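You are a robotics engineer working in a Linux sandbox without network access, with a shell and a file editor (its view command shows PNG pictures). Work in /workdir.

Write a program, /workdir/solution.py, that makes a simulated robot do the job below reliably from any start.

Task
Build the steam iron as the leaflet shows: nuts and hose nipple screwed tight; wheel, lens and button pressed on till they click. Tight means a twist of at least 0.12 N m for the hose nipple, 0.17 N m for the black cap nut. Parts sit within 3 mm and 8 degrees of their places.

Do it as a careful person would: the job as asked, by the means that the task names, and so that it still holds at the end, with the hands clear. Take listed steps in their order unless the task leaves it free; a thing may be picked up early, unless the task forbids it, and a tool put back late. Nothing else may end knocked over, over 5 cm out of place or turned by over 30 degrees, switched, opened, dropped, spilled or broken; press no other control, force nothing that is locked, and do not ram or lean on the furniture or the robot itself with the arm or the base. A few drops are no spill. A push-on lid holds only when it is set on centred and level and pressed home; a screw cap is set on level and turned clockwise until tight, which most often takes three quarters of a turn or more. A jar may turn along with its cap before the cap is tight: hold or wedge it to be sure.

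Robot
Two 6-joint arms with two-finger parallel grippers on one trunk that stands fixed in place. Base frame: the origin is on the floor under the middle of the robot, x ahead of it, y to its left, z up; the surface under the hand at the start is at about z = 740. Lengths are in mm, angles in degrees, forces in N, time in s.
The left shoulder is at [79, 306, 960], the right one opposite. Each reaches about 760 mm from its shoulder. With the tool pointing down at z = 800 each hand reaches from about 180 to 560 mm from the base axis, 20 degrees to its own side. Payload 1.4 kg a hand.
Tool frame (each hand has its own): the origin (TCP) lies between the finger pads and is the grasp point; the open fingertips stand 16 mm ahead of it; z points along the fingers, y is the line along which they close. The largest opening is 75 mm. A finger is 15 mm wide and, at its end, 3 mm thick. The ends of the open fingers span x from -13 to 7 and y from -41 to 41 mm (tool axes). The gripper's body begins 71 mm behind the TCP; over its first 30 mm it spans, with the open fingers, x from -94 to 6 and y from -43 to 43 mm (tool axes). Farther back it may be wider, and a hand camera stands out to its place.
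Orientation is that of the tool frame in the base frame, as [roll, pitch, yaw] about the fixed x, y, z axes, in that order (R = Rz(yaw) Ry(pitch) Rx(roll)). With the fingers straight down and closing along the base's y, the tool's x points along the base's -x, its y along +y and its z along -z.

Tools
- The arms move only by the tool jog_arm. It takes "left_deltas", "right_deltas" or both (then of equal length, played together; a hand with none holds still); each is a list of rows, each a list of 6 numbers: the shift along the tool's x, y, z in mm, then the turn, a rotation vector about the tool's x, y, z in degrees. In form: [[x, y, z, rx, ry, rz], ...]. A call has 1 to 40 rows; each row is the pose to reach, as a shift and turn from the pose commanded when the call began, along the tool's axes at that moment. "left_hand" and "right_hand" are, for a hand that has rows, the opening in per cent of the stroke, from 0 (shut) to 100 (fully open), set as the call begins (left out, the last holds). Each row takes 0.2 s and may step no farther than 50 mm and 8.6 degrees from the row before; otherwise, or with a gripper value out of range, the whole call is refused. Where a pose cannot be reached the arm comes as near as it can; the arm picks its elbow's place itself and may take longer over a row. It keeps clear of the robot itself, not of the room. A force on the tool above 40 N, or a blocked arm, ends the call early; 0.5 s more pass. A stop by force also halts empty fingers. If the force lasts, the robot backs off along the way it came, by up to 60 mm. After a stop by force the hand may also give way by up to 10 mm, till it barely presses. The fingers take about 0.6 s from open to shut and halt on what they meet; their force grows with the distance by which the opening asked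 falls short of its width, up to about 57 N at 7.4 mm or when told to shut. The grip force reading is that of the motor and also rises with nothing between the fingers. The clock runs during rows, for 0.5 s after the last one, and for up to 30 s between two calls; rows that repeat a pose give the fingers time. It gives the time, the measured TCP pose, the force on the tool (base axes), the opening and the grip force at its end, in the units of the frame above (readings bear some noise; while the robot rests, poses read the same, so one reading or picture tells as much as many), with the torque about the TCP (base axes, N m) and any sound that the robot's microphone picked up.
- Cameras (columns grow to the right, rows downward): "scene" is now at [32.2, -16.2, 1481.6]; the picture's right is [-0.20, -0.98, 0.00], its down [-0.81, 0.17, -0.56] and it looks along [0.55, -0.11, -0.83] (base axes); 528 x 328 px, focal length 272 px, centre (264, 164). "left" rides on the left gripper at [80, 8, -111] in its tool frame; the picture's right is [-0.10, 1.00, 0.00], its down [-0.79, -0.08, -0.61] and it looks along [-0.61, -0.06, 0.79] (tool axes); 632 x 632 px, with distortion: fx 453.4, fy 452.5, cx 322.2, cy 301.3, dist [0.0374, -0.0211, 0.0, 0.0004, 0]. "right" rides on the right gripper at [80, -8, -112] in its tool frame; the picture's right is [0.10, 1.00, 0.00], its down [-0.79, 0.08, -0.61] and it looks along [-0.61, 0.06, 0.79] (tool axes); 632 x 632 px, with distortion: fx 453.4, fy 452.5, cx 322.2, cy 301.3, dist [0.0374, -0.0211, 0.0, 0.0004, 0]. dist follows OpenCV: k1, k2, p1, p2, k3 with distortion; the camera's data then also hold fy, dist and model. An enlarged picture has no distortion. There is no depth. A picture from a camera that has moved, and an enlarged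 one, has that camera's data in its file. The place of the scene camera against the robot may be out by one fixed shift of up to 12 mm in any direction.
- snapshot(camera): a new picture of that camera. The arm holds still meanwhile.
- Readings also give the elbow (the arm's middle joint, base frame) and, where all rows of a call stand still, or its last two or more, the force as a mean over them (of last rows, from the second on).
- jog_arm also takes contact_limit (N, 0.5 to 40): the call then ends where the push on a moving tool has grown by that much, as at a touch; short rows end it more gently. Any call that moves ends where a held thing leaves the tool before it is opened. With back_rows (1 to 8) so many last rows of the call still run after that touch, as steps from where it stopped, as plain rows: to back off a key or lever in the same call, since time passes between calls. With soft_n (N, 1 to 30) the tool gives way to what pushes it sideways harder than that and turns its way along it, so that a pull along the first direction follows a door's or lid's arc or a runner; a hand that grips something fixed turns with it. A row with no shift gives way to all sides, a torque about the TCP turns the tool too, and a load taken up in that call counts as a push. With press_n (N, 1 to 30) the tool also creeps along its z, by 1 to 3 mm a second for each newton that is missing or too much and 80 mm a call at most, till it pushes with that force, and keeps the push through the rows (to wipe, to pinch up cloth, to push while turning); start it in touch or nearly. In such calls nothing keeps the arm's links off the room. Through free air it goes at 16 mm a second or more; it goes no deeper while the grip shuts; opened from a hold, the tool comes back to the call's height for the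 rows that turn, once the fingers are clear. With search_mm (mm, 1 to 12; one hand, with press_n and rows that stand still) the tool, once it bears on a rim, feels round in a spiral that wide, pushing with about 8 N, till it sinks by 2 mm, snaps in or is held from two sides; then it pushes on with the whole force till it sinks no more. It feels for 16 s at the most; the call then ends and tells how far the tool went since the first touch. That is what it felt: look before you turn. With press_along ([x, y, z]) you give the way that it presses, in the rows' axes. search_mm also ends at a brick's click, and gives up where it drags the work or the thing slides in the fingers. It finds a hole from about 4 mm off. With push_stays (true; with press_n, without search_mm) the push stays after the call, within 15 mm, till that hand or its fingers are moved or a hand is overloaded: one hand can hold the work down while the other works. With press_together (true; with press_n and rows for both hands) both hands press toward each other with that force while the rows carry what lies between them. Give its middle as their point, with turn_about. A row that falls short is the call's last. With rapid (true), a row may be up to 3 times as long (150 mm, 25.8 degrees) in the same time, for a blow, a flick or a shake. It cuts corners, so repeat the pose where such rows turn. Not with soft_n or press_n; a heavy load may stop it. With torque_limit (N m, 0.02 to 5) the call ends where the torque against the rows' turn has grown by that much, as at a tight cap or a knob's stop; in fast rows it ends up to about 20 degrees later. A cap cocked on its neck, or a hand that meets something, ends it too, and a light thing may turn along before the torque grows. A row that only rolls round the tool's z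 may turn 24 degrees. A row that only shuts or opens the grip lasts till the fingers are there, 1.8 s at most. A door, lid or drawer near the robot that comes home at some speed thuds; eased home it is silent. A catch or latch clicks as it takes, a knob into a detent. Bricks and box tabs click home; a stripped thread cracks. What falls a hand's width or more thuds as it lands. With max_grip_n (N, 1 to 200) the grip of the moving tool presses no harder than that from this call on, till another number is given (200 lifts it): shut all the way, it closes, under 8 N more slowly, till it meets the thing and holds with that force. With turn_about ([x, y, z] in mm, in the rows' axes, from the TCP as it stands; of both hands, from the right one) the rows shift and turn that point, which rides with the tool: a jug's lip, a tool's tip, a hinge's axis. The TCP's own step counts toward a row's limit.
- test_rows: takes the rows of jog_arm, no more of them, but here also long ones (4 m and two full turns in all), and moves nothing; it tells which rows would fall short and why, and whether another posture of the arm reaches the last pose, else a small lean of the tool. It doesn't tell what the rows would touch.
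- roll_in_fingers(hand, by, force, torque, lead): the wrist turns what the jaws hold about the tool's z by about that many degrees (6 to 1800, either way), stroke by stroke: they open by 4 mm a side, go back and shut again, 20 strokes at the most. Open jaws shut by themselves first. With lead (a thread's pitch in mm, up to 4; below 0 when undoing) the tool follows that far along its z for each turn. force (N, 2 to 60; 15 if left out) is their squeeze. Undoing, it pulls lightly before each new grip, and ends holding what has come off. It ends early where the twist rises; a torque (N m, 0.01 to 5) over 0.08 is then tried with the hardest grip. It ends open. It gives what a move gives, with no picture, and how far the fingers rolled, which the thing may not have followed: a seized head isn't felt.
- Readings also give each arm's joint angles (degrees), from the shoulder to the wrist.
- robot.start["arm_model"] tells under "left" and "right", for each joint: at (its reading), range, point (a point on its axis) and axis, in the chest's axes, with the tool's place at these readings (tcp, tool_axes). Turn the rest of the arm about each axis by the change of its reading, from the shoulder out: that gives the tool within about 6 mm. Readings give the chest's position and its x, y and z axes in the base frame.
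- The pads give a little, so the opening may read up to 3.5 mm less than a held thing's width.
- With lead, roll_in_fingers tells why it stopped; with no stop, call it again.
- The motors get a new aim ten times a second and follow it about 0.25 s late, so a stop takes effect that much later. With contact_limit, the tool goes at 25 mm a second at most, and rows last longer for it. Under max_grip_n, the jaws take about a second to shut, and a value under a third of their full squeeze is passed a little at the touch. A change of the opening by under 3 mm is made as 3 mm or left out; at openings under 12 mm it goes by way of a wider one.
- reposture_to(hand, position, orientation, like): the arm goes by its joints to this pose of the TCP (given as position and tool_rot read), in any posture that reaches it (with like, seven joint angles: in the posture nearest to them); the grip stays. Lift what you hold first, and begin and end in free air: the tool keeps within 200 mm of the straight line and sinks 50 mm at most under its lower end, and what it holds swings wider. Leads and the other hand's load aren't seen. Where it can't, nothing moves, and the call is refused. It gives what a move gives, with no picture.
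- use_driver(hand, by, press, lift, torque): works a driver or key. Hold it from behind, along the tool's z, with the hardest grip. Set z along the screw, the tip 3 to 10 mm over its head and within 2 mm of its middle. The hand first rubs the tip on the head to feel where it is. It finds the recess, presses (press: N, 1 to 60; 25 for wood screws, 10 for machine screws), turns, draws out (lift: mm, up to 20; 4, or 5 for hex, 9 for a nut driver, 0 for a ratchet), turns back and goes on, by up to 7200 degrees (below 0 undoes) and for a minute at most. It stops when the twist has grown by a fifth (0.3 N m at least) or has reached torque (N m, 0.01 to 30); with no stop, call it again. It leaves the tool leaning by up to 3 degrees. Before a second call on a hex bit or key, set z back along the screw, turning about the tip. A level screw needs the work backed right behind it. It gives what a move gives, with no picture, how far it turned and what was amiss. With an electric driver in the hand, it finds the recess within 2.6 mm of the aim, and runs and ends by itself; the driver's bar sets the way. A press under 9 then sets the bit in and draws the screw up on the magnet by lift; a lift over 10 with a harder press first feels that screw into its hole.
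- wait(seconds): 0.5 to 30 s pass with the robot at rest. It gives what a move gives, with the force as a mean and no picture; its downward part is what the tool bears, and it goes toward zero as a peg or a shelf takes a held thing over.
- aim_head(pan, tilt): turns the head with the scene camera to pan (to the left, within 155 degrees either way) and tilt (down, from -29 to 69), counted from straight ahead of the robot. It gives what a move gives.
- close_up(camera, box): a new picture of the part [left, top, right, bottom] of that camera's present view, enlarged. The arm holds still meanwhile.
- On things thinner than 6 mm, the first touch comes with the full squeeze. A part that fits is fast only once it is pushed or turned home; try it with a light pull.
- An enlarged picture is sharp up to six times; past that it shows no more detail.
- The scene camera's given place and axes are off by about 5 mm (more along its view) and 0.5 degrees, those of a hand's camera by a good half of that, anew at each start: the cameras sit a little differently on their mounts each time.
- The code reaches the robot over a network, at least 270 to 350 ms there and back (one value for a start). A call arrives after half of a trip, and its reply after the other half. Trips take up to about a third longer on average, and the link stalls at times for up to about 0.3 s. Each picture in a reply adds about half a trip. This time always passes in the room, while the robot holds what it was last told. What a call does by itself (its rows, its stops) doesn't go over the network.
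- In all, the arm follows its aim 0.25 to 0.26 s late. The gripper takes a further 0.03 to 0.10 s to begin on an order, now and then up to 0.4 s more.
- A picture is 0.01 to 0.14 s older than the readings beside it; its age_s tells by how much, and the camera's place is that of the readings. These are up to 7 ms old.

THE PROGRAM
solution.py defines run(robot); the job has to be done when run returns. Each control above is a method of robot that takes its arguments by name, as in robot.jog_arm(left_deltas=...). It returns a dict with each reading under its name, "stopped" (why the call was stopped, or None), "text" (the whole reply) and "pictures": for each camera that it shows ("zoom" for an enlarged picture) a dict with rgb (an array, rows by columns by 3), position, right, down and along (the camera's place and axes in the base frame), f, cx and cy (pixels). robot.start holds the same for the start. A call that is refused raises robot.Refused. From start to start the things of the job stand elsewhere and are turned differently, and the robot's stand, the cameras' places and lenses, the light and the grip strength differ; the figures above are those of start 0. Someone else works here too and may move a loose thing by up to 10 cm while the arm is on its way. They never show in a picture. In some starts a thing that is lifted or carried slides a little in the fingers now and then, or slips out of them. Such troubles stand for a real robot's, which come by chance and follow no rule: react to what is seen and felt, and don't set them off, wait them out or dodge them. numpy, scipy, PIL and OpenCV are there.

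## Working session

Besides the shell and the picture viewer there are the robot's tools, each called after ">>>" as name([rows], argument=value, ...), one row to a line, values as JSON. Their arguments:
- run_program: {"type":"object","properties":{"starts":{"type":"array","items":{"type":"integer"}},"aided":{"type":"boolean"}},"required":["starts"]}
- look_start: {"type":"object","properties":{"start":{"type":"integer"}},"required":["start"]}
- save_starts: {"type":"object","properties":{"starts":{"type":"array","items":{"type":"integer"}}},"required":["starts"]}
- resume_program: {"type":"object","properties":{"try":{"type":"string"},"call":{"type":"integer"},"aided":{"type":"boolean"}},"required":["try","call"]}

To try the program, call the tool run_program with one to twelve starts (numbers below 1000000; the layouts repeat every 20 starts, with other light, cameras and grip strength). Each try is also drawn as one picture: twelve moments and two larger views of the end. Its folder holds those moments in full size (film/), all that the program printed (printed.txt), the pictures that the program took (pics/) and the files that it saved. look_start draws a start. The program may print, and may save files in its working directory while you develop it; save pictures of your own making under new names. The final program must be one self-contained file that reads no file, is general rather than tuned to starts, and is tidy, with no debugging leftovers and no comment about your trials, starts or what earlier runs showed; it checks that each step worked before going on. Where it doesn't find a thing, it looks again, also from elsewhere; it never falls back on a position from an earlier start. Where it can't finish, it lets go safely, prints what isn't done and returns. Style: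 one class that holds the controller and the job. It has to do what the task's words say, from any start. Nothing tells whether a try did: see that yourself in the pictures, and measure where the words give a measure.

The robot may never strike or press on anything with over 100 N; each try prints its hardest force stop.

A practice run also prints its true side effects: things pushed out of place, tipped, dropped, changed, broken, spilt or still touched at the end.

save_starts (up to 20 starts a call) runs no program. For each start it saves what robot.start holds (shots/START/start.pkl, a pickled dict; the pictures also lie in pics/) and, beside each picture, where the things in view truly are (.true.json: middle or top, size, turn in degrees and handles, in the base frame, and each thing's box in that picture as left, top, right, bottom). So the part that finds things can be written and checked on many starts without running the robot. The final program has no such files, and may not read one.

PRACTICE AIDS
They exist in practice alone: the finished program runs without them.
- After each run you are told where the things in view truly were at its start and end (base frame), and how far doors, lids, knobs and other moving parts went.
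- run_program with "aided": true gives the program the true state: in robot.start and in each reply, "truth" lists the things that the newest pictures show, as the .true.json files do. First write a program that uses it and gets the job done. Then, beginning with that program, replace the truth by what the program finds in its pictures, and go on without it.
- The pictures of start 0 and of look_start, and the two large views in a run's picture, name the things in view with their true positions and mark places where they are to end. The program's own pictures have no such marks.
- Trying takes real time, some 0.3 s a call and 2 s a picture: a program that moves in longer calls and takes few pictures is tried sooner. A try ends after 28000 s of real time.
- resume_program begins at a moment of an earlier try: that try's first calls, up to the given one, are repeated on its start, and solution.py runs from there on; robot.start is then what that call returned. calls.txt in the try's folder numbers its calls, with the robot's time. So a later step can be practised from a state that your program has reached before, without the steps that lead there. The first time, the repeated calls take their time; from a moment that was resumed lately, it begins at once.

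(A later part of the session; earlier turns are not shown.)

View /tmp/a.png

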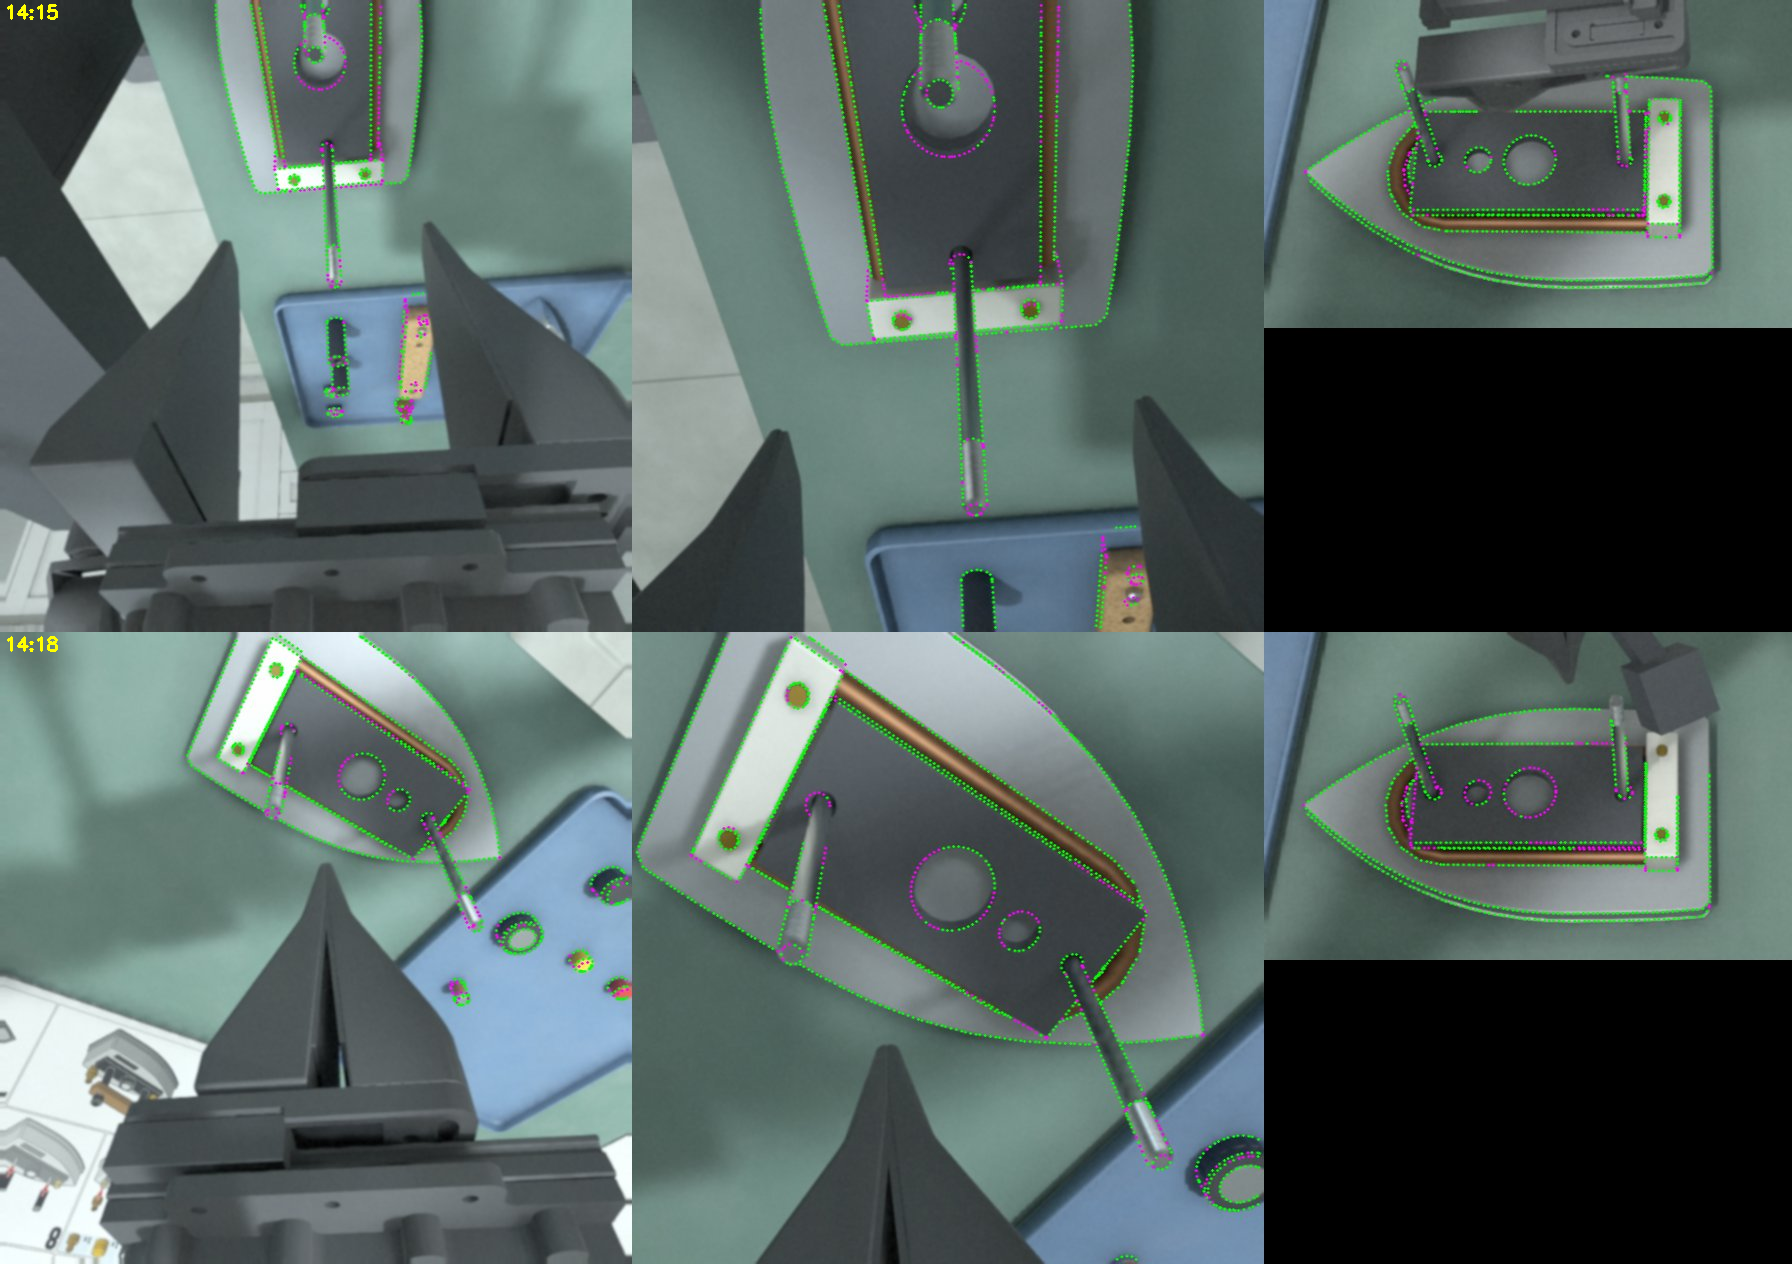

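```bash
cd /workdir && grep -vE "survey (post|nut|lens|button|fuse|washer|spacer|wheel|nipple|handle|plate|cover|element)" runs/017_start6/log.txt | sed -n 1,140p | cut -c1-250
```

```text
   1.3 c1    drive left 1 left deg [0.0, 0.0, 0.0, 0.0, 0.0, 0.0] mm [ 0.2 -0.5  0. ] F [0.0, -0.3, -0.1] w 74.90 q [22, 7, 97, 77, -1, 21]
   3.7 c3    drive right 1 left deg [0.0, 0.02, -0.0, 0.0, 0.0, 0.0] mm [ 0.   0.1 -0.1] F [1.2, -0.9, 0.1] w 74.90 q [-45, 5, 105, 70, 1, -45]
   8.6 c5    drive left 13 left deg [0.05, 0.05, -0.28, 0.24, 0.1, -0.1] mm [ 0.6 -0.4  1.1] F [-1.8, -8.0, -3.0] w 74.90 q [76, 15, 94, 70, 0, 6]
  12.3 c6    drive right 13 left deg [0.2, -0.17, 0.15, -0.22, 0.26, 0.15] mm [ 1.1 -0.3  0.1] F [-0.7, 7.2, -2.8] w 74.90 q [-76, 16, 94, 71, 0, -6]
  13.8 c14 survey iron [(0.77, [584.0, -109.0], -138), (0.18, [548.0, -138.0], 37), (0.29, [584.0, -109.0], 42), (0.17, [531.0, -108.0], -49)]
  13.8 c14 survey thermostat [(0.65, [799.0, 210.0]), (0.28, [798.0, 210.0]), (0.24, [799.0, 210.0])]
  13.8 c14 station cost 367.86 73.41
  13.8 c14 station [ 584.46 -108.8 ] -138.29 -> [427.52 -79.83] -89.83 edge 372.53 71.21
  13.8 c14 shift 5.66 right 654 30
  41.8 c15    drive right 23 left deg [0.0, 0.21, -0.22, -0.26, -0.05, -0.28] mm [ 2.03 -0.45 -0.52] F [-4.2, -2.4, -0.7] w 16.40 q [21, 53, 31, 86, 22, 68]
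  41.8 c16   look 1 0.6s [0.72] right hand moved [ 1.37 16.13  3.2   0.9  -2.37  0.35] sole0:0.72/254 cove0:0.69/230 hand0:0.73/92 post0:0.72/38 post0:0.65/44 nipp0:0.56/54
  45.7 c17    drive right 7 left deg [0.1, 0.94, 0.68, 0.53, 0.29, 0.23] mm [ -5.48  -0.51 -10.99] F [-2.0, -0.6, 2.3] w 16.40 q [19, 59, 29, 83, 22, 66]
  45.7 c18   look 2 0.3s [0.72] right hand moved [ 0.24 -0.79 -0.19  0.27 -0.24  0.13] sole0:0.72/339 cove0:0.72/224 hand0:0.70/97 post0:0.65/20 post0:0.71/49 nipp0:0.51/57
  48.8 c19    drive right 5 left deg [0.07, 0.09, 0.93, -0.37, 0.12, -0.22] mm [-1.67 -1.71 -4.54] F [-0.5, -1.3, 2.2] w 16.40 q [20, 60, 31, 82, 22, 67]
  50.9 c20    drive right 5 left deg [0.0, 0.33, 0.38, -0.07, 0.25, 0.17] mm [-0.44 -1.   -4.19] F [-0.4, -0.3, 2.3] w 16.40 q [20, 60, 31, 82, 22, 65]
  53.0 c21    drive right 5 left deg [0.0, 0.29, 0.43, -0.12, -0.0, 0.03] mm [-0.78 -0.   -4.25] F [-5.6, -1.8, 0.3] w 16.40 q [20, 60, 30, 82, 22, 64]
  55.9 c22    drive right 9 left deg [0.07, 0.77, -0.42, 0.58, -0.06, -0.54] mm [-2.97 -0.57 -4.89] F [-0.2, 0.4, 3.2] w 16.40 q [20, 57, 53, 62, 22, 67]
  58.0 c23    drive right 5 left deg [0.0, 0.13, 0.44, -0.19, 0.28, 0.1] mm [-0.69 -1.49 -2.75] F [-9.6, -4.0, 0.1] w 16.40 q [20, 58, 53, 62, 22, 66]
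  60.2 c24    drive right 5 left deg [0.0, 0.43, -0.09, 0.0, 0.01, -0.2] mm [-0.34 -0.39 -2.88] F [-2.0, -1.1, 2.0] w 16.40 q [20, 58, 53, 62, 22, 65]
  62.3 c25    drive right 5 left deg [0.0, 0.41, -0.13, 0.0, -0.01, 0.0] mm [-0.19 -0.64 -2.51] F [2.3, 1.3, 2.3] w 16.40 q [20, 58, 53, 62, 22, 65]
  65.8 c27    drive right 5 left deg [0.0, -0.64, -1.94, -1.01, 0.46, 0.04] mm [14.46  2.33 14.26] F [-12.4, -6.0, -9.4] w 5.20 q [20, 58, 49, 70, 22, 67]
  67.9 c28    drive right 5 left deg [0.0, -1.52, -0.38, -1.6, 0.42, 0.27] mm [10.86  3.41 14.53] F [4.3, 2.7, -7.1] w 5.20 q [20, 58, 50, 69, 22, 66]
  70.1 c29    drive right 5 left deg [0.0, -1.53, -0.58, -1.14, 0.55, 0.21] mm [ 9.88  3.11 15.6 ] F [11.8, 5.3, -7.8] w 5.20 q [20, 58, 50, 68, 22, 66]
  72.2 c30    drive right 5 left deg [0.0, -1.74, -0.44, -1.12, 0.39, 0.04] mm [ 9.4   3.32 16.69] F [11.0, 4.3, -8.7] w 5.20 q [20, 58, 51, 68, 22, 66]
  74.4 c31    drive right 5 left deg [0.0, -2.05, 0.06, -1.33, 0.34, 0.03] mm [ 8.82  2.22 17.28] F [0.4, -0.6, -10.3] w 5.20 q [20, 58, 51, 67, 22, 66]
  76.6 c32    drive right 5 left deg [0.0, -1.88, -0.43, -0.75, 0.23, 0.0] mm [ 8.03  3.22 17.76] F [12.9, 5.3, -7.0] w 5.20 q [20, 58, 51, 67, 22, 66]
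  80.8 c33    drive right 16 left deg [0.21, -1.19, -0.49, -1.83, -1.01, 0.79] mm [10.4   8.7  10.53] F [8.6, 4.2, -9.2] w 5.20 q [25, 25, 106, 33, 11, 23]
  83.1 c34    drive right 6 left deg [0.03, 0.38, 0.47, -1.91, 0.05, 0.17] mm [ 4.16  0.38 -2.97] F [-1.0, -1.2, 1.8] w 5.20 q [25, 26, 109, 27, 10, 23]
  84.4 c35    drive right 1 left deg [0.0, 0.04, -0.18, 0.08, 0.0, 0.07] mm [0.38 0.37 0.39] F [2.8, 0.9, -1.6] w 5.20 q [25, 26, 109, 27, 10, 23]
  88.1 c37    drive right 6 left deg [0.0, -0.18, 0.27, -0.23, 0.0, 0.01] mm [-0.2   0.4  -0.35] F [0.1, -1.1, -4.5] w 29.00 q [25, 19, 96, 47, 10, 23]
  88.1 c38   look 3 0.3s [0.78] right hand moved [-1.06 -0.41  0.18 -0.3  -0.42 -0.03] sole0:0.78/367 cove0:0.67/111 hand0:0.68/63 ther0:0.65/53 post0:0.83/12
  88.1 c38 shift 3.51 right 582 30
  93.9 c39    drive right 11 left deg [-0.02, 0.67, -0.2, -0.1, -0.06, -0.27] mm [-0.02  0.75 -3.4 ] F [0.0, 0.4, 3.3] w 17.10 q [20, 40, 67, 76, 0, 28]
  93.9 c40   look 4 0.3s [0.8] right hand moved [ 1.42  1.25 -0.71  0.06 -0.94 -0.64] sole0:0.80/483 cove0:0.74/133 hand0:0.72/71 post0:0.78/35
  96.7 c41    drive right 3 left deg [-0.12, 0.39, -0.13, -0.04, -0.18, 0.05] mm [ 0.51 -0.71 -1.78] F [1.1, -0.1, 3.1] w 17.10 q [20, 40, 68, 75, 0, 28]
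  99.6 c42    drive right 9 left deg [-0.12, 0.03, 0.88, -0.55, -0.13, 0.04] mm [-2.44 -1.69 -3.18] F [0.2, 0.7, 3.1] w 17.10 q [20, 44, 78, 61, 0, 28]
 101.7 c43    drive right 5 left deg [0.0, 0.03, 0.01, 0.21, 0.0, -0.09] mm [-0.47 -0.68 -0.03] F [-4.9, -1.0, 2.0] w 17.10 q [20, 45, 78, 61, 0, 28]
 105.1 c45    drive right 5 left deg [-0.0, -2.56, -1.22, 1.56, -0.84, -0.27] mm [ 3.61  5.28 21.92] F [-1.0, -0.5, -12.5] w 5.20 q [20, 45, 77, 64, 1, 28]
 107.2 c46    drive right 5 left deg [0.0, -2.56, -0.15, 0.55, -1.16, 0.0] mm [ 2.41  5.15 17.74] F [8.4, 4.1, -10.4] w 5.20 q [20, 44, 77, 64, 1, 28]
 109.3 c47    drive right 5 left deg [0.0, -2.2, -0.02, 0.55, -1.67, 0.0] mm [-0.2   6.13 15.27] F [8.6, 4.3, -10.8] w 5.20 q [20, 44, 77, 64, 2, 28]
 111.5 c48    drive right 5 left deg [0.0, -1.64, -0.05, 0.11, -1.61, -0.02] mm [ 1.5   6.03 11.19] F [8.2, 3.2, -10.0] w 5.20 q [20, 43, 77, 64, 2, 29]
 113.6 c49    drive right 5 left deg [0.0, -1.66, 0.08, -0.06, -1.65, 0.14] mm [ 1.31  6.36 10.95] F [5.0, 2.3, -10.7] w 5.20 q [20, 43, 77, 64, 2, 28]
 115.4 c50    drive right 3 left deg [0.0, -1.55, -0.09, 0.0, -1.68, 0.0] mm [ 1.63  5.66 10.75] F [5.4, 1.4, -11.0] w 5.20 q [20, 43, 77, 64, 2, 28]
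 118.0 c51    drive right 7 left deg [0.09, -0.66, -0.93, 0.37, -1.32, -0.03] mm [3.47 4.48 8.03] F [-11.5, -5.0, -9.1] w 5.20 q [21, 45, 73, 67, 1, 21]
 120.3 c52    drive right 6 left deg [0.05, 0.16, 0.4, -0.76, -0.27, 0.02] mm [ 0.25  0.5  -2.65] F [1.9, -1.0, -1.6] w 5.20 q [21, 47, 75, 62, 0, 21]
 121.6 c53    drive right 1 left deg [0.0, 0.01, -0.1, 0.06, -0.0, 0.0] mm [ 0.14 -0.27  0.36] F [1.3, -0.3, -2.7] w 5.20 q [21, 47, 75, 62, 0, 21]
 125.5 c55    drive right 7 left deg [0.0, -0.24, -0.07, -0.09, -0.01, 0.1] mm [0.57 1.59 1.37] F [0.3, -0.1, -4.5] w 29.00 q [21, 43, 59, 81, 0, 21]
 125.5 c56   look 5 0.3s [0.8] right hand moved [ 0.38 -0.18  1.17 -0.12 -0.02 -0.1 ] sole0:0.80/469 cove0:0.66/83 hand0:0.78/60 ther0:0.66/44 post0:0.87/19
 131.1 c57    drive right 18 left deg [-0.07, 0.09, -0.05, 0.04, -1.42, 0.19] mm [ 4.93  1.62 -0.4 ] F [2.7, -7.8, 2.2] w 29.00 q [-75, 18, 91, 74, 2, -5]
 138.1 c58    drive left 29 left deg [0.21, -0.5, -0.81, 0.17, 0.06, 0.18] mm [ 3.53  3.53 10.2 ] F [4.3, 0.2, 2.9] w 30.40 q [-7, 70, 31, 45, 0, 0]
 138.1 c59   look 6 0.5s [0.42] left hand moved [ 4.72 17.69 -4.53 -0.5   1.03  1.36] elem0:0.68/302 ther0:0.42/87
 138.1 c59   look 7 0.4s [0.41] left hand moved [ 4.05 18.74 -4.47 -0.52  1.06  1.6 ] elem0:0.69/302 ther0:0.41/87
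 138.1 c59 SETBACK 0 the thermostat is not seen where it was
 140.9 c60    drive left 1 left deg [0.0, -0.25, -1.5, 0.26, 0.0, 0.0] mm [ 5.   -0.21 11.63] F [12.6, -0.8, -1.0] w 30.40 q [-7, 70, 32, 45, 0, 0]
 148.7 c62    drive left 27 left deg [-0.05, -0.0, 0.31, -0.11, 0.89, 0.33] mm [ 3.7 -1.3 -1.4] F [3.1, 7.9, 0.9] w 38.50 q [76, 16, 93, 71, -1, 5]
 150.2 c70 survey iron [(0.6, [427.0, -81.0], -91), (0.19, [707.0, -453.0], -94), (0.17, [424.0, -121.0], 84), (0.21, [424.0, -81.0], 93)]
 150.2 c70 survey thermostat [(0.66, [799.0, 210.0]), (0.27, [798.0, 210.0]), (0.24, [799.0, 210.0])]
 150.2 c70 station cost 83.44 83.44
 150.2 c70 station [426.76 -81.02] -90.74 -> [426.76 -81.02] -90.74 edge 372.55 10.39
 173.2 c71    drive left 29 left deg [0.14, 1.08, 0.29, -0.67, -0.27, -0.04] mm [ -0.17   4.62 -12.2 ] F [8.4, -0.6, 2.1] w 30.40 q [-7, 68, 31, 46, 0, 0]
 173.2 c72   look 8 0.4s [0.41] left hand moved [ 8.59 18.91 -3.04 -0.37  2.5   2.01] elem0:0.70/186 ther0:0.41/90
 173.2 c72   look 9 0.3s [0.42] left hand moved [ 6.13 19.03 -3.11 -0.33  2.44  1.61] elem0:0.72/186 ther0:0.42/90
 173.2 c72 SETBACK 0 the thermostat is not seen where it was
 175.8 c73    drive left 1 left deg [0.0, 0.16, -0.57, 0.31, 0.0, 0.0] mm [ 0.16 -0.16  0.99] F [-5.1, 0.0, -0.9] w 30.40 q [-7, 68, 31, 45, 0, 0]
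 183.3 c75    drive left 26 left deg [-0.14, 0.17, -0.2, 0.13, 0.89, 0.15] mm [ 4.6 -0.2 -0.2] F [3.2, 6.5, -0.1] w 38.50 q [76, 15, 94, 71, -1, 5]
 184.7 c83 survey iron [(0.6, [427.0, -81.0], -91), (0.16, [425.0, -121.0], 85), (0.19, [707.0, -453.0], -94), (0.22, [424.0, -81.0], 93)]
 184.7 c83 survey thermostat [(0.65, [798.0, 210.0]), (0.28, [798.0, 210.0]), (0.25, [799.0, 210.0])]
 184.7 c83 station cost 83.55 83.55
 184.7 c83 station [426.77 -81.01] -90.71 -> [426.77 -81.01] -90.71 edge 372.53 18.05
 207.7 c84    drive left 29 left deg [0.18, 0.38, 0.41, -0.79, -0.35, -0.01] mm [ 1.19  5.15 -5.4 ] F [10.3, -0.8, 1.2] w 30.40 q [-7, 68, 31, 46, 0, 0]
 207.7 c85   look 10 0.4s [0.41] left hand moved [ 7.52 18.65 -4.23 -0.47  1.72  2.19] elem0:0.69/243 ther0:0.41/89
 207.7 c85   look 11 0.4s [0.4] left hand moved [ 5.55 19.05 -4.12 -0.53  1.84  1.83] elem0:0.69/243 ther0:0.40/89
 207.7 c85 SETBACK 0 the thermostat is not seen where it was
 210.4 c86    drive left 1 left deg [0.0, -0.18, -0.52, 0.15, 0.0, 0.0] mm [ 1.26 -0.86  5.09] F [-6.9, 0.0, -1.7] w 30.40 q [-7, 69, 31, 46, 0, 0]
 217.8 c88    drive left 26 left deg [-0.4, 0.05, 0.2, -0.16, 0.8, -0.11] mm [ 5.7 -1.1 -1.3] F [2.4, 7.0, 1.4] w 38.50 q [76, 15, 94, 71, -1, 6]
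 219.3 c96 survey iron [(0.6, [427.0, -81.0], -91), (0.19, [707.0, -453.0], -94), (0.16, [424.0, -121.0], 84), (0.22, [424.0, -81.0], 93)]
 219.3 c96 survey thermostat [(0.64, [799.0, 210.0]), (0.27, [798.0, 210.0]), (0.24, [799.0, 210.0])]
 219.3 c96 station cost 70.61 70.61
 219.3 c96 station [426.75 -81.03] -90.72 -> [426.75 -81.03] -90.72 edge 372.52 12.80
 242.1 c97    drive left 29 left deg [0.12, 0.62, -0.22, -0.8, -0.44, -0.14] mm [ 2.94  4.44 -4.  ] F [-3.5, 0.9, 0.3] w 30.40 q [-7, 68, 31, 46, 0, 0]
 242.1 c98   look 12 0.4s [0.35] left hand moved [ 7.95 18.67 -4.27 -0.43  1.64  2.31] elem0:0.69/252 ther0:0.35/88
 242.1 c98   look 13 0.4s [0.35] left hand moved [ 5.86 18.85 -4.31 -0.42  1.68  1.94] elem0:0.69/252 ther0:0.35/88
 242.1 c98 SETBACK 0 the thermostat is not seen where it was
 245.0 c99    drive left 1 left deg [0.0, -0.1, -0.12, 0.09, 0.0, 0.0] mm [ 0.05 -0.16  1.99] F [-3.6, 0.8, -1.5] w 30.40 q [-7, 69, 31, 46, 0, 0]
 252.6 c101    drive left 26 left deg [0.22, 0.29, -0.17, -0.03, 0.8, 0.21] mm [ 2.6  0.8 -1. ] F [3.8, 7.0, 1.6] w 38.50 q [75, 15, 94, 71, -1, 5]
 253.9 c109 survey iron [(0.6, [427.0, -81.0], -91), (0.2, [707.0, -453.0], -94), (0.16, [425.0, -121.0], 84), (0.22, [424.0, -81.0], 93)]
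 253.9 c109 survey thermostat [(0.62, [799.0, 210.0]), (0.29, [798.0, 210.0]), (0.25, [799.0, 210.0])]
 253.9 c109 station cost 70.59 70.59
 253.9 c109 station [426.74 -80.99] -90.71 -> [426.74 -80.99] -90.71 edge 372.52 11.03
 276.6 c110    drive left 29 left deg [0.13, 1.22, 0.68, -0.49, -0.47, -0.05] mm [ -2.31   5.39 -16.4 ] F [6.9, -0.2, 1.7] w 30.40 q [-7, 68, 30, 46, 0, 0]
 276.6 c111   look 14 0.3s [0.48] left hand moved [ 4.31 19.7  -6.28 -1.36  0.04  2.36] elem0:0.72/155 ther0:0.48/89
 276.6 c111   look 15 0.3s [0.45] left hand moved [ 3.38 19.3  -6.15 -1.22 -0.09  2.23] elem0:0.73/155 ther0:0.45/89
 276.6 c111 stop inf 
 276.6 c111 stop 15.39 left 5 [540. 450.]
 286.1 c112    drive left 19 left deg [0.11, 0.62, 0.32, -0.55, -0.14, -0.14] mm [-0.79  3.44 -7.23] F [0.8, -0.1, 3.0] w 26.20 q [-11, 65, 52, 20, -11, -10]
 286.1 c113   look 16 0.3s [0.69] left hand moved [ 3.54  0.85 -1.13  0.92  0.17 -0.48] elem0:0.69/296 ther0:0.47/76
 289.1 c114    drive left 5 left deg [0.1, -0.48, 0.33, -0.42, 0.18, -0.21] mm [1.13 0.78 3.5 ] F [14.0, -2.8, -0.8] w 26.20 q [-11, 65, 57, 16, -11, -11]
 291.0 c115    drive left 4 left deg [0.1, 0.52, -0.94, 0.26, 0.0, -0.1] mm [2.3  1.45 0.19] F [-1.9, 0.0, 3.6] w 26.20 q [-11, 66, 58, 13, -11, -11]
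 293.2 c116    drive left 5 left deg [0.0, 0.02, -0.0, -0.52, -0.08, 0.0] mm [1.53 0.29 0.59] F [-4.2, 0.6, 0.6] w 26.20 q [-11, 66, 58, 13, -11, -11]
 295.4 c117    drive left 5 left deg [0.0, 0.0, -0.03, -0.31, 0.0, 0.13] mm [ 0.9  -0.56  0.77] F [-2.3, 0.1, 1.1] w 26.20 q [-11, 66, 58, 13, -11, -11]
 297.5 c118    drive left 5 left deg [0.0, 0.0, 0.0, 0.4, 0.0, 0.3] mm [-1.79  0.85 -1.42] F [-5.3, 0.9, 0.3] w 26.20 q [-11, 66, 58, 12, -11, -11]
 299.6 c119    drive left 5 left deg [0.0, 0.05, -0.01, 0.03, 0.0, -0.08] mm [-0.08  1.36 -0.29] F [-7.3, 1.5, 3.9] w 26.20 q [-11, 66, 58, 12, -11, -10]
 309.2 c121    drive left 33 left deg [-0.15, 0.33, -0.87, 1.11, 0.46, -0.48] mm [ 0.33 -3.45  2.  ] F [0.4, -0.7, 2.3] w 15.00 q [24, 46, 84, 55, 43, 99]
 309.2 c122   look 17 0.9s [0.71] left hand moved [ 1.65  2.86  7.35 -1.89  1.45  0.52] sole0:0.68/107 cove0:0.62/26 plat0:0.76/74 elem0:0.71/399 ther0:0.51/59 post0:0.49/13 nut 0:0.60/45 nut 0:0.56/30 spac0:0.67/38 wash0:0.65/9
 309.2 c122      load moved [-0.21  1.65 -0.21  0.23 -0.67 -0.03]
 312.3 c123    drive left 3 left deg [-0.01, 0.07, -0.27, 0.16, -0.37, -0.01] mm [-0.03  2.08  0.5 ] F [-5.7, -3.4, 0.5] w 15.00 q [23, 47, 84, 55, 43, 100]
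 315.0 c124    drive left 8 left deg [0.12, -0.09, 1.25, -1.37, -0.15, -0.26] mm [-2.87  1.35 -3.68] F [0.6, 2.0, 4.8] w 15.00 q [23, 50, 87, 47, 42, 98]
 316.4 c125    drive left 1 left deg [0.0, 0.09, -0.16, 0.09, 0.0, 0.12] mm [ 0.19  0.33 -0.01] F [-2.7, -3.3, 1.4] w 15.00 q [23, 50, 87, 47, 42, 98]
 319.7 c127    drive left 4 left deg [0.0, -0.66, -0.03, 0.41, 0.0, 0.04] mm [0.51 0.95 4.54] F [-0.6, -0.1, -4.2] w 26.90 q [23, 47, 86, 52, 42, 98]
 319.7 c128   look 18 1.1s [0.61] left hand moved [-0.07 -2.24 -1.94 -0.02  0.13  0.07] sole0:0.65/80 cove0:0.66/49 plat0:0.81/131 elem0:0.61/378 ther0:0.57/58 whee0:0.54/30 nut 0:0.63/42 nut 0:0.56/29 spac0:0.66/35 spac0:0.66/39 lens0:0.68/11 butt0:
 329.1 c129    drive left 33 left deg [0.08, -0.36, -0.17, -0.5, -0.16, 0.05] mm [3.37 2.9  4.65] F [0.3, -0.1, 4.8] w 74.50 q [12, 27, 133, -25, -6, -3]
 329.1 c130   look 19 0.1s [0.66] left hand moved [-0.55 -1.31 -0.76 -1.   -0.48  0.25] plat0:0.78/107 elem0:0.66/242 spac0:0.82/45
 331.6 c131    drive left 3 left deg [0.07, -0.15, -0.2, 0.52, -0.29, -0.06] mm [0.17 0.47 1.14] F [-5.1, -1.8, 1.7] w 74.50 q [12, 28, 131, -24, -6, -2]
 333.7 c132    drive left 5 left deg [0.07, 0.04, -0.6, -0.03, -0.03, -0.06] mm [4.35 0.41 2.59] F [1.1, -0.2, 3.7] w 74.50 q [12, 32, 132, -28, -6, -2]
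 335.4 c133    drive left 3 left deg [0.0, 0.0, -0.0, 0.22, 0.0, -0.21] mm [-0.9  -0.35 -0.84] F [1.0, -0.5, 0.8] w 74.50 q [12, 32, 132, -29, -6, -2]
 337.2 c134 rake [800.87 205.4  740.  ] [-52.82  39.57   0.  ] 6 [(2, 59, 19), (4, 54, 16), (6, 47, 13), (8, 39, 10), (10, 23, 7)] 14
 344.3 c135    drive left 28 left deg [0.25, -0.68, 0.75, -0.4, 0.21, 0.03] mm [0.33 4.34 2.86] F [10.7, -0.8, -1.1] w 65.50 q [-10, 66, 38, 38, -3, 1]
 344.3 c138   look 20 0.3s [0.56 0.73] left hand moved [-5.51 -2.44  1.98 -0.22  0.4  -0.62] elem0:0.64/238 ther0:0.39/49 elem1:0.65/406 ther1:0.56/83 elem2:0.73/92
 344.3 c138      load moved [-6.77  1.64  1.25  0.1   0.88  1.55]
 344.3 c138   look 21 0.2s [0.57 0.69] left hand moved [-5.58 -2.51  1.85 -0.19  0.33 -0.61] elem0:0.63/240 ther0:0.39/49 elem1:0.64/407 ther1:0.57/83 elem2:0.69/92
 344.3 c138      load moved [-7.06  1.56  1.34  0.16  0.89  1.61]
 344.3 c138   look 22 0.2s [0.59 0.7 ] left hand moved [-1.39 -0.37  2.35 -0.14  0.04 -0.5 ] elem0:0.63/235 ther0:0.40/49 elem1:0.63/406 ther1:0.59/83 elem2:0.70/92
 344.3 c138      load moved [-7.28  1.63  1.39  0.19  0.89  1.7 ]
 348.7 c139    drive left 3 left deg [0.0, -0.3, 1.09, -0.28, -0.07, -0.23] mm [-2.83  0.78 -3.37] F [-6.4, 0.8, 0.7] w 65.50 q [-10, 69, 37, 33, -4, 0]
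 350.8 c140    drive left 5 left deg [0.0, -0.47, 0.35, -0.18, 0.15, -0.14] mm [0.86 0.81 3.48] F [-18.4, 3.5, -0.5] w 65.50 q [-10, 70, 36, 34, -4, -1]
 350.8 c143   look 23 0.3s [0.66 0.66] left hand moved [ 0.83 -0.12 -0.05  0.03  0.01 -0.08] elem0:0.63/241 ther0:0.42/31 elem1:0.63/410 ther1:0.66/52 elem2:0.66/72
 350.8 c143      load moved [-0.42 -0.03  0.14  0.1   0.02  0.06]
 354.9 c144    drive left 4 left deg [-0.14, -0.75, -0.66, -0.07, 0.13, 0.18] mm [ 4.47 -4.27 12.61] F [15.4, -3.3, -3.0] w 65.50 q [-9, 70, 38, 34, -1, 2]
 357.1 c145    drive left 5 left deg [0.0, -1.03, 1.18, -0.57, 0.35, 0.26] mm [-0.53  0.42  4.47] F [-1.7, 0.5, -4.2] w 65.50 q [-9, 70, 37, 34, -1, 2]
 359.2 c146    drive left 5 left deg [0.0, -0.42, -0.08, 0.31, 0.38, 0.15] mm [ 0.51 -0.23  4.47] F [7.0, -0.2, -3.3] w 65.50 q [-9, 70, 37, 34, -1, 2]
 361.3 c147    drive left 5 left deg [0.0, -0.24, 0.97, -0.38, 0.32, -0.06] mm [-1.7  -0.67 -3.25] F [-7.0, 0.2, -4.3] w 65.50 q [-9, 69, 36, 34, -1, 2]
 363.4 c148    drive left 5 left deg [0.0, -0.13, 1.15, -0.14, 0.16, 0.0] mm [-3.04  1.1  -5.43] F [9.3, -1.5, -0.1] w 65.50 q [-9, 70, 35, 35, -1, 2]
 365.5 c149    drive left 5 left deg [0.0, 0.37, 0.02, 0.51, 0.37, 0.0] mm [-2.59  0.43 -5.06] F [2.2, -0.6, 1.5] w 65.50 q [-9, 70, 35, 35, -1, 2]
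 368.0 c150    drive left 7 left deg [0.07, 0.25, -0.49, 0.11, -0.02, 0.12] mm [1.35 2.95 0.57] F [-6.1, 1.3, 1.7] w 65.50 q [-9, 70, 42, 28, -1, 2]
 370.2 c151    drive left 5 left deg [0.07, 0.72, -0.55, 0.91, -0.02, 0.12] mm [-2.95  1.55 -5.87] F [1.9, -0.2, 2.6] w 65.50 q [-9, 71, 43, 25, -1, 2]
 374.7 c152    drive left 17 left deg [0.1, -0.71, 0.51, 1.58, -0.16, 0.24] mm [-7.1   0.71  0.85] F [13.4, -2.1, -3.5] w 65.50 q [-5, 58, 64, 22, 1, 5]
 376.4 c153    drive left 3 left deg [0.11, 0.19, 0.06, 0.65, 0.13, 0.11] mm [-2.77  2.73 -3.11] F [-14.2, 3.3, -0.2] w 65.50 q [-6, 60, 60, 26, 1, 4]
 379.1 c154    drive left 8 left deg [0.11, -0.85, 0.57, 0.21, 0.13, 0.11] mm [-1.36  1.32  4.34] F [-1.4, 0.2, -6.7] w 65.50 q [-6, 58, 53, 35, 1, 4]
 379.1 c157   look 24 0.4s [0.23] left hand moved [-1.32 -0.63 -0.66 -0.07 -0.08  0.26] elem0:0.62/241 ther0:0.23/21 fuse0:0.67/20 elem1:0.62/410 ther1:0.22/36 elem2:0.66/135 ther2:0.21/28 fuse2:0.26/14
 379.1 c157      load moved [ 0.89 -0.19 -0.43  0.01 -0.11 -0.27]
```

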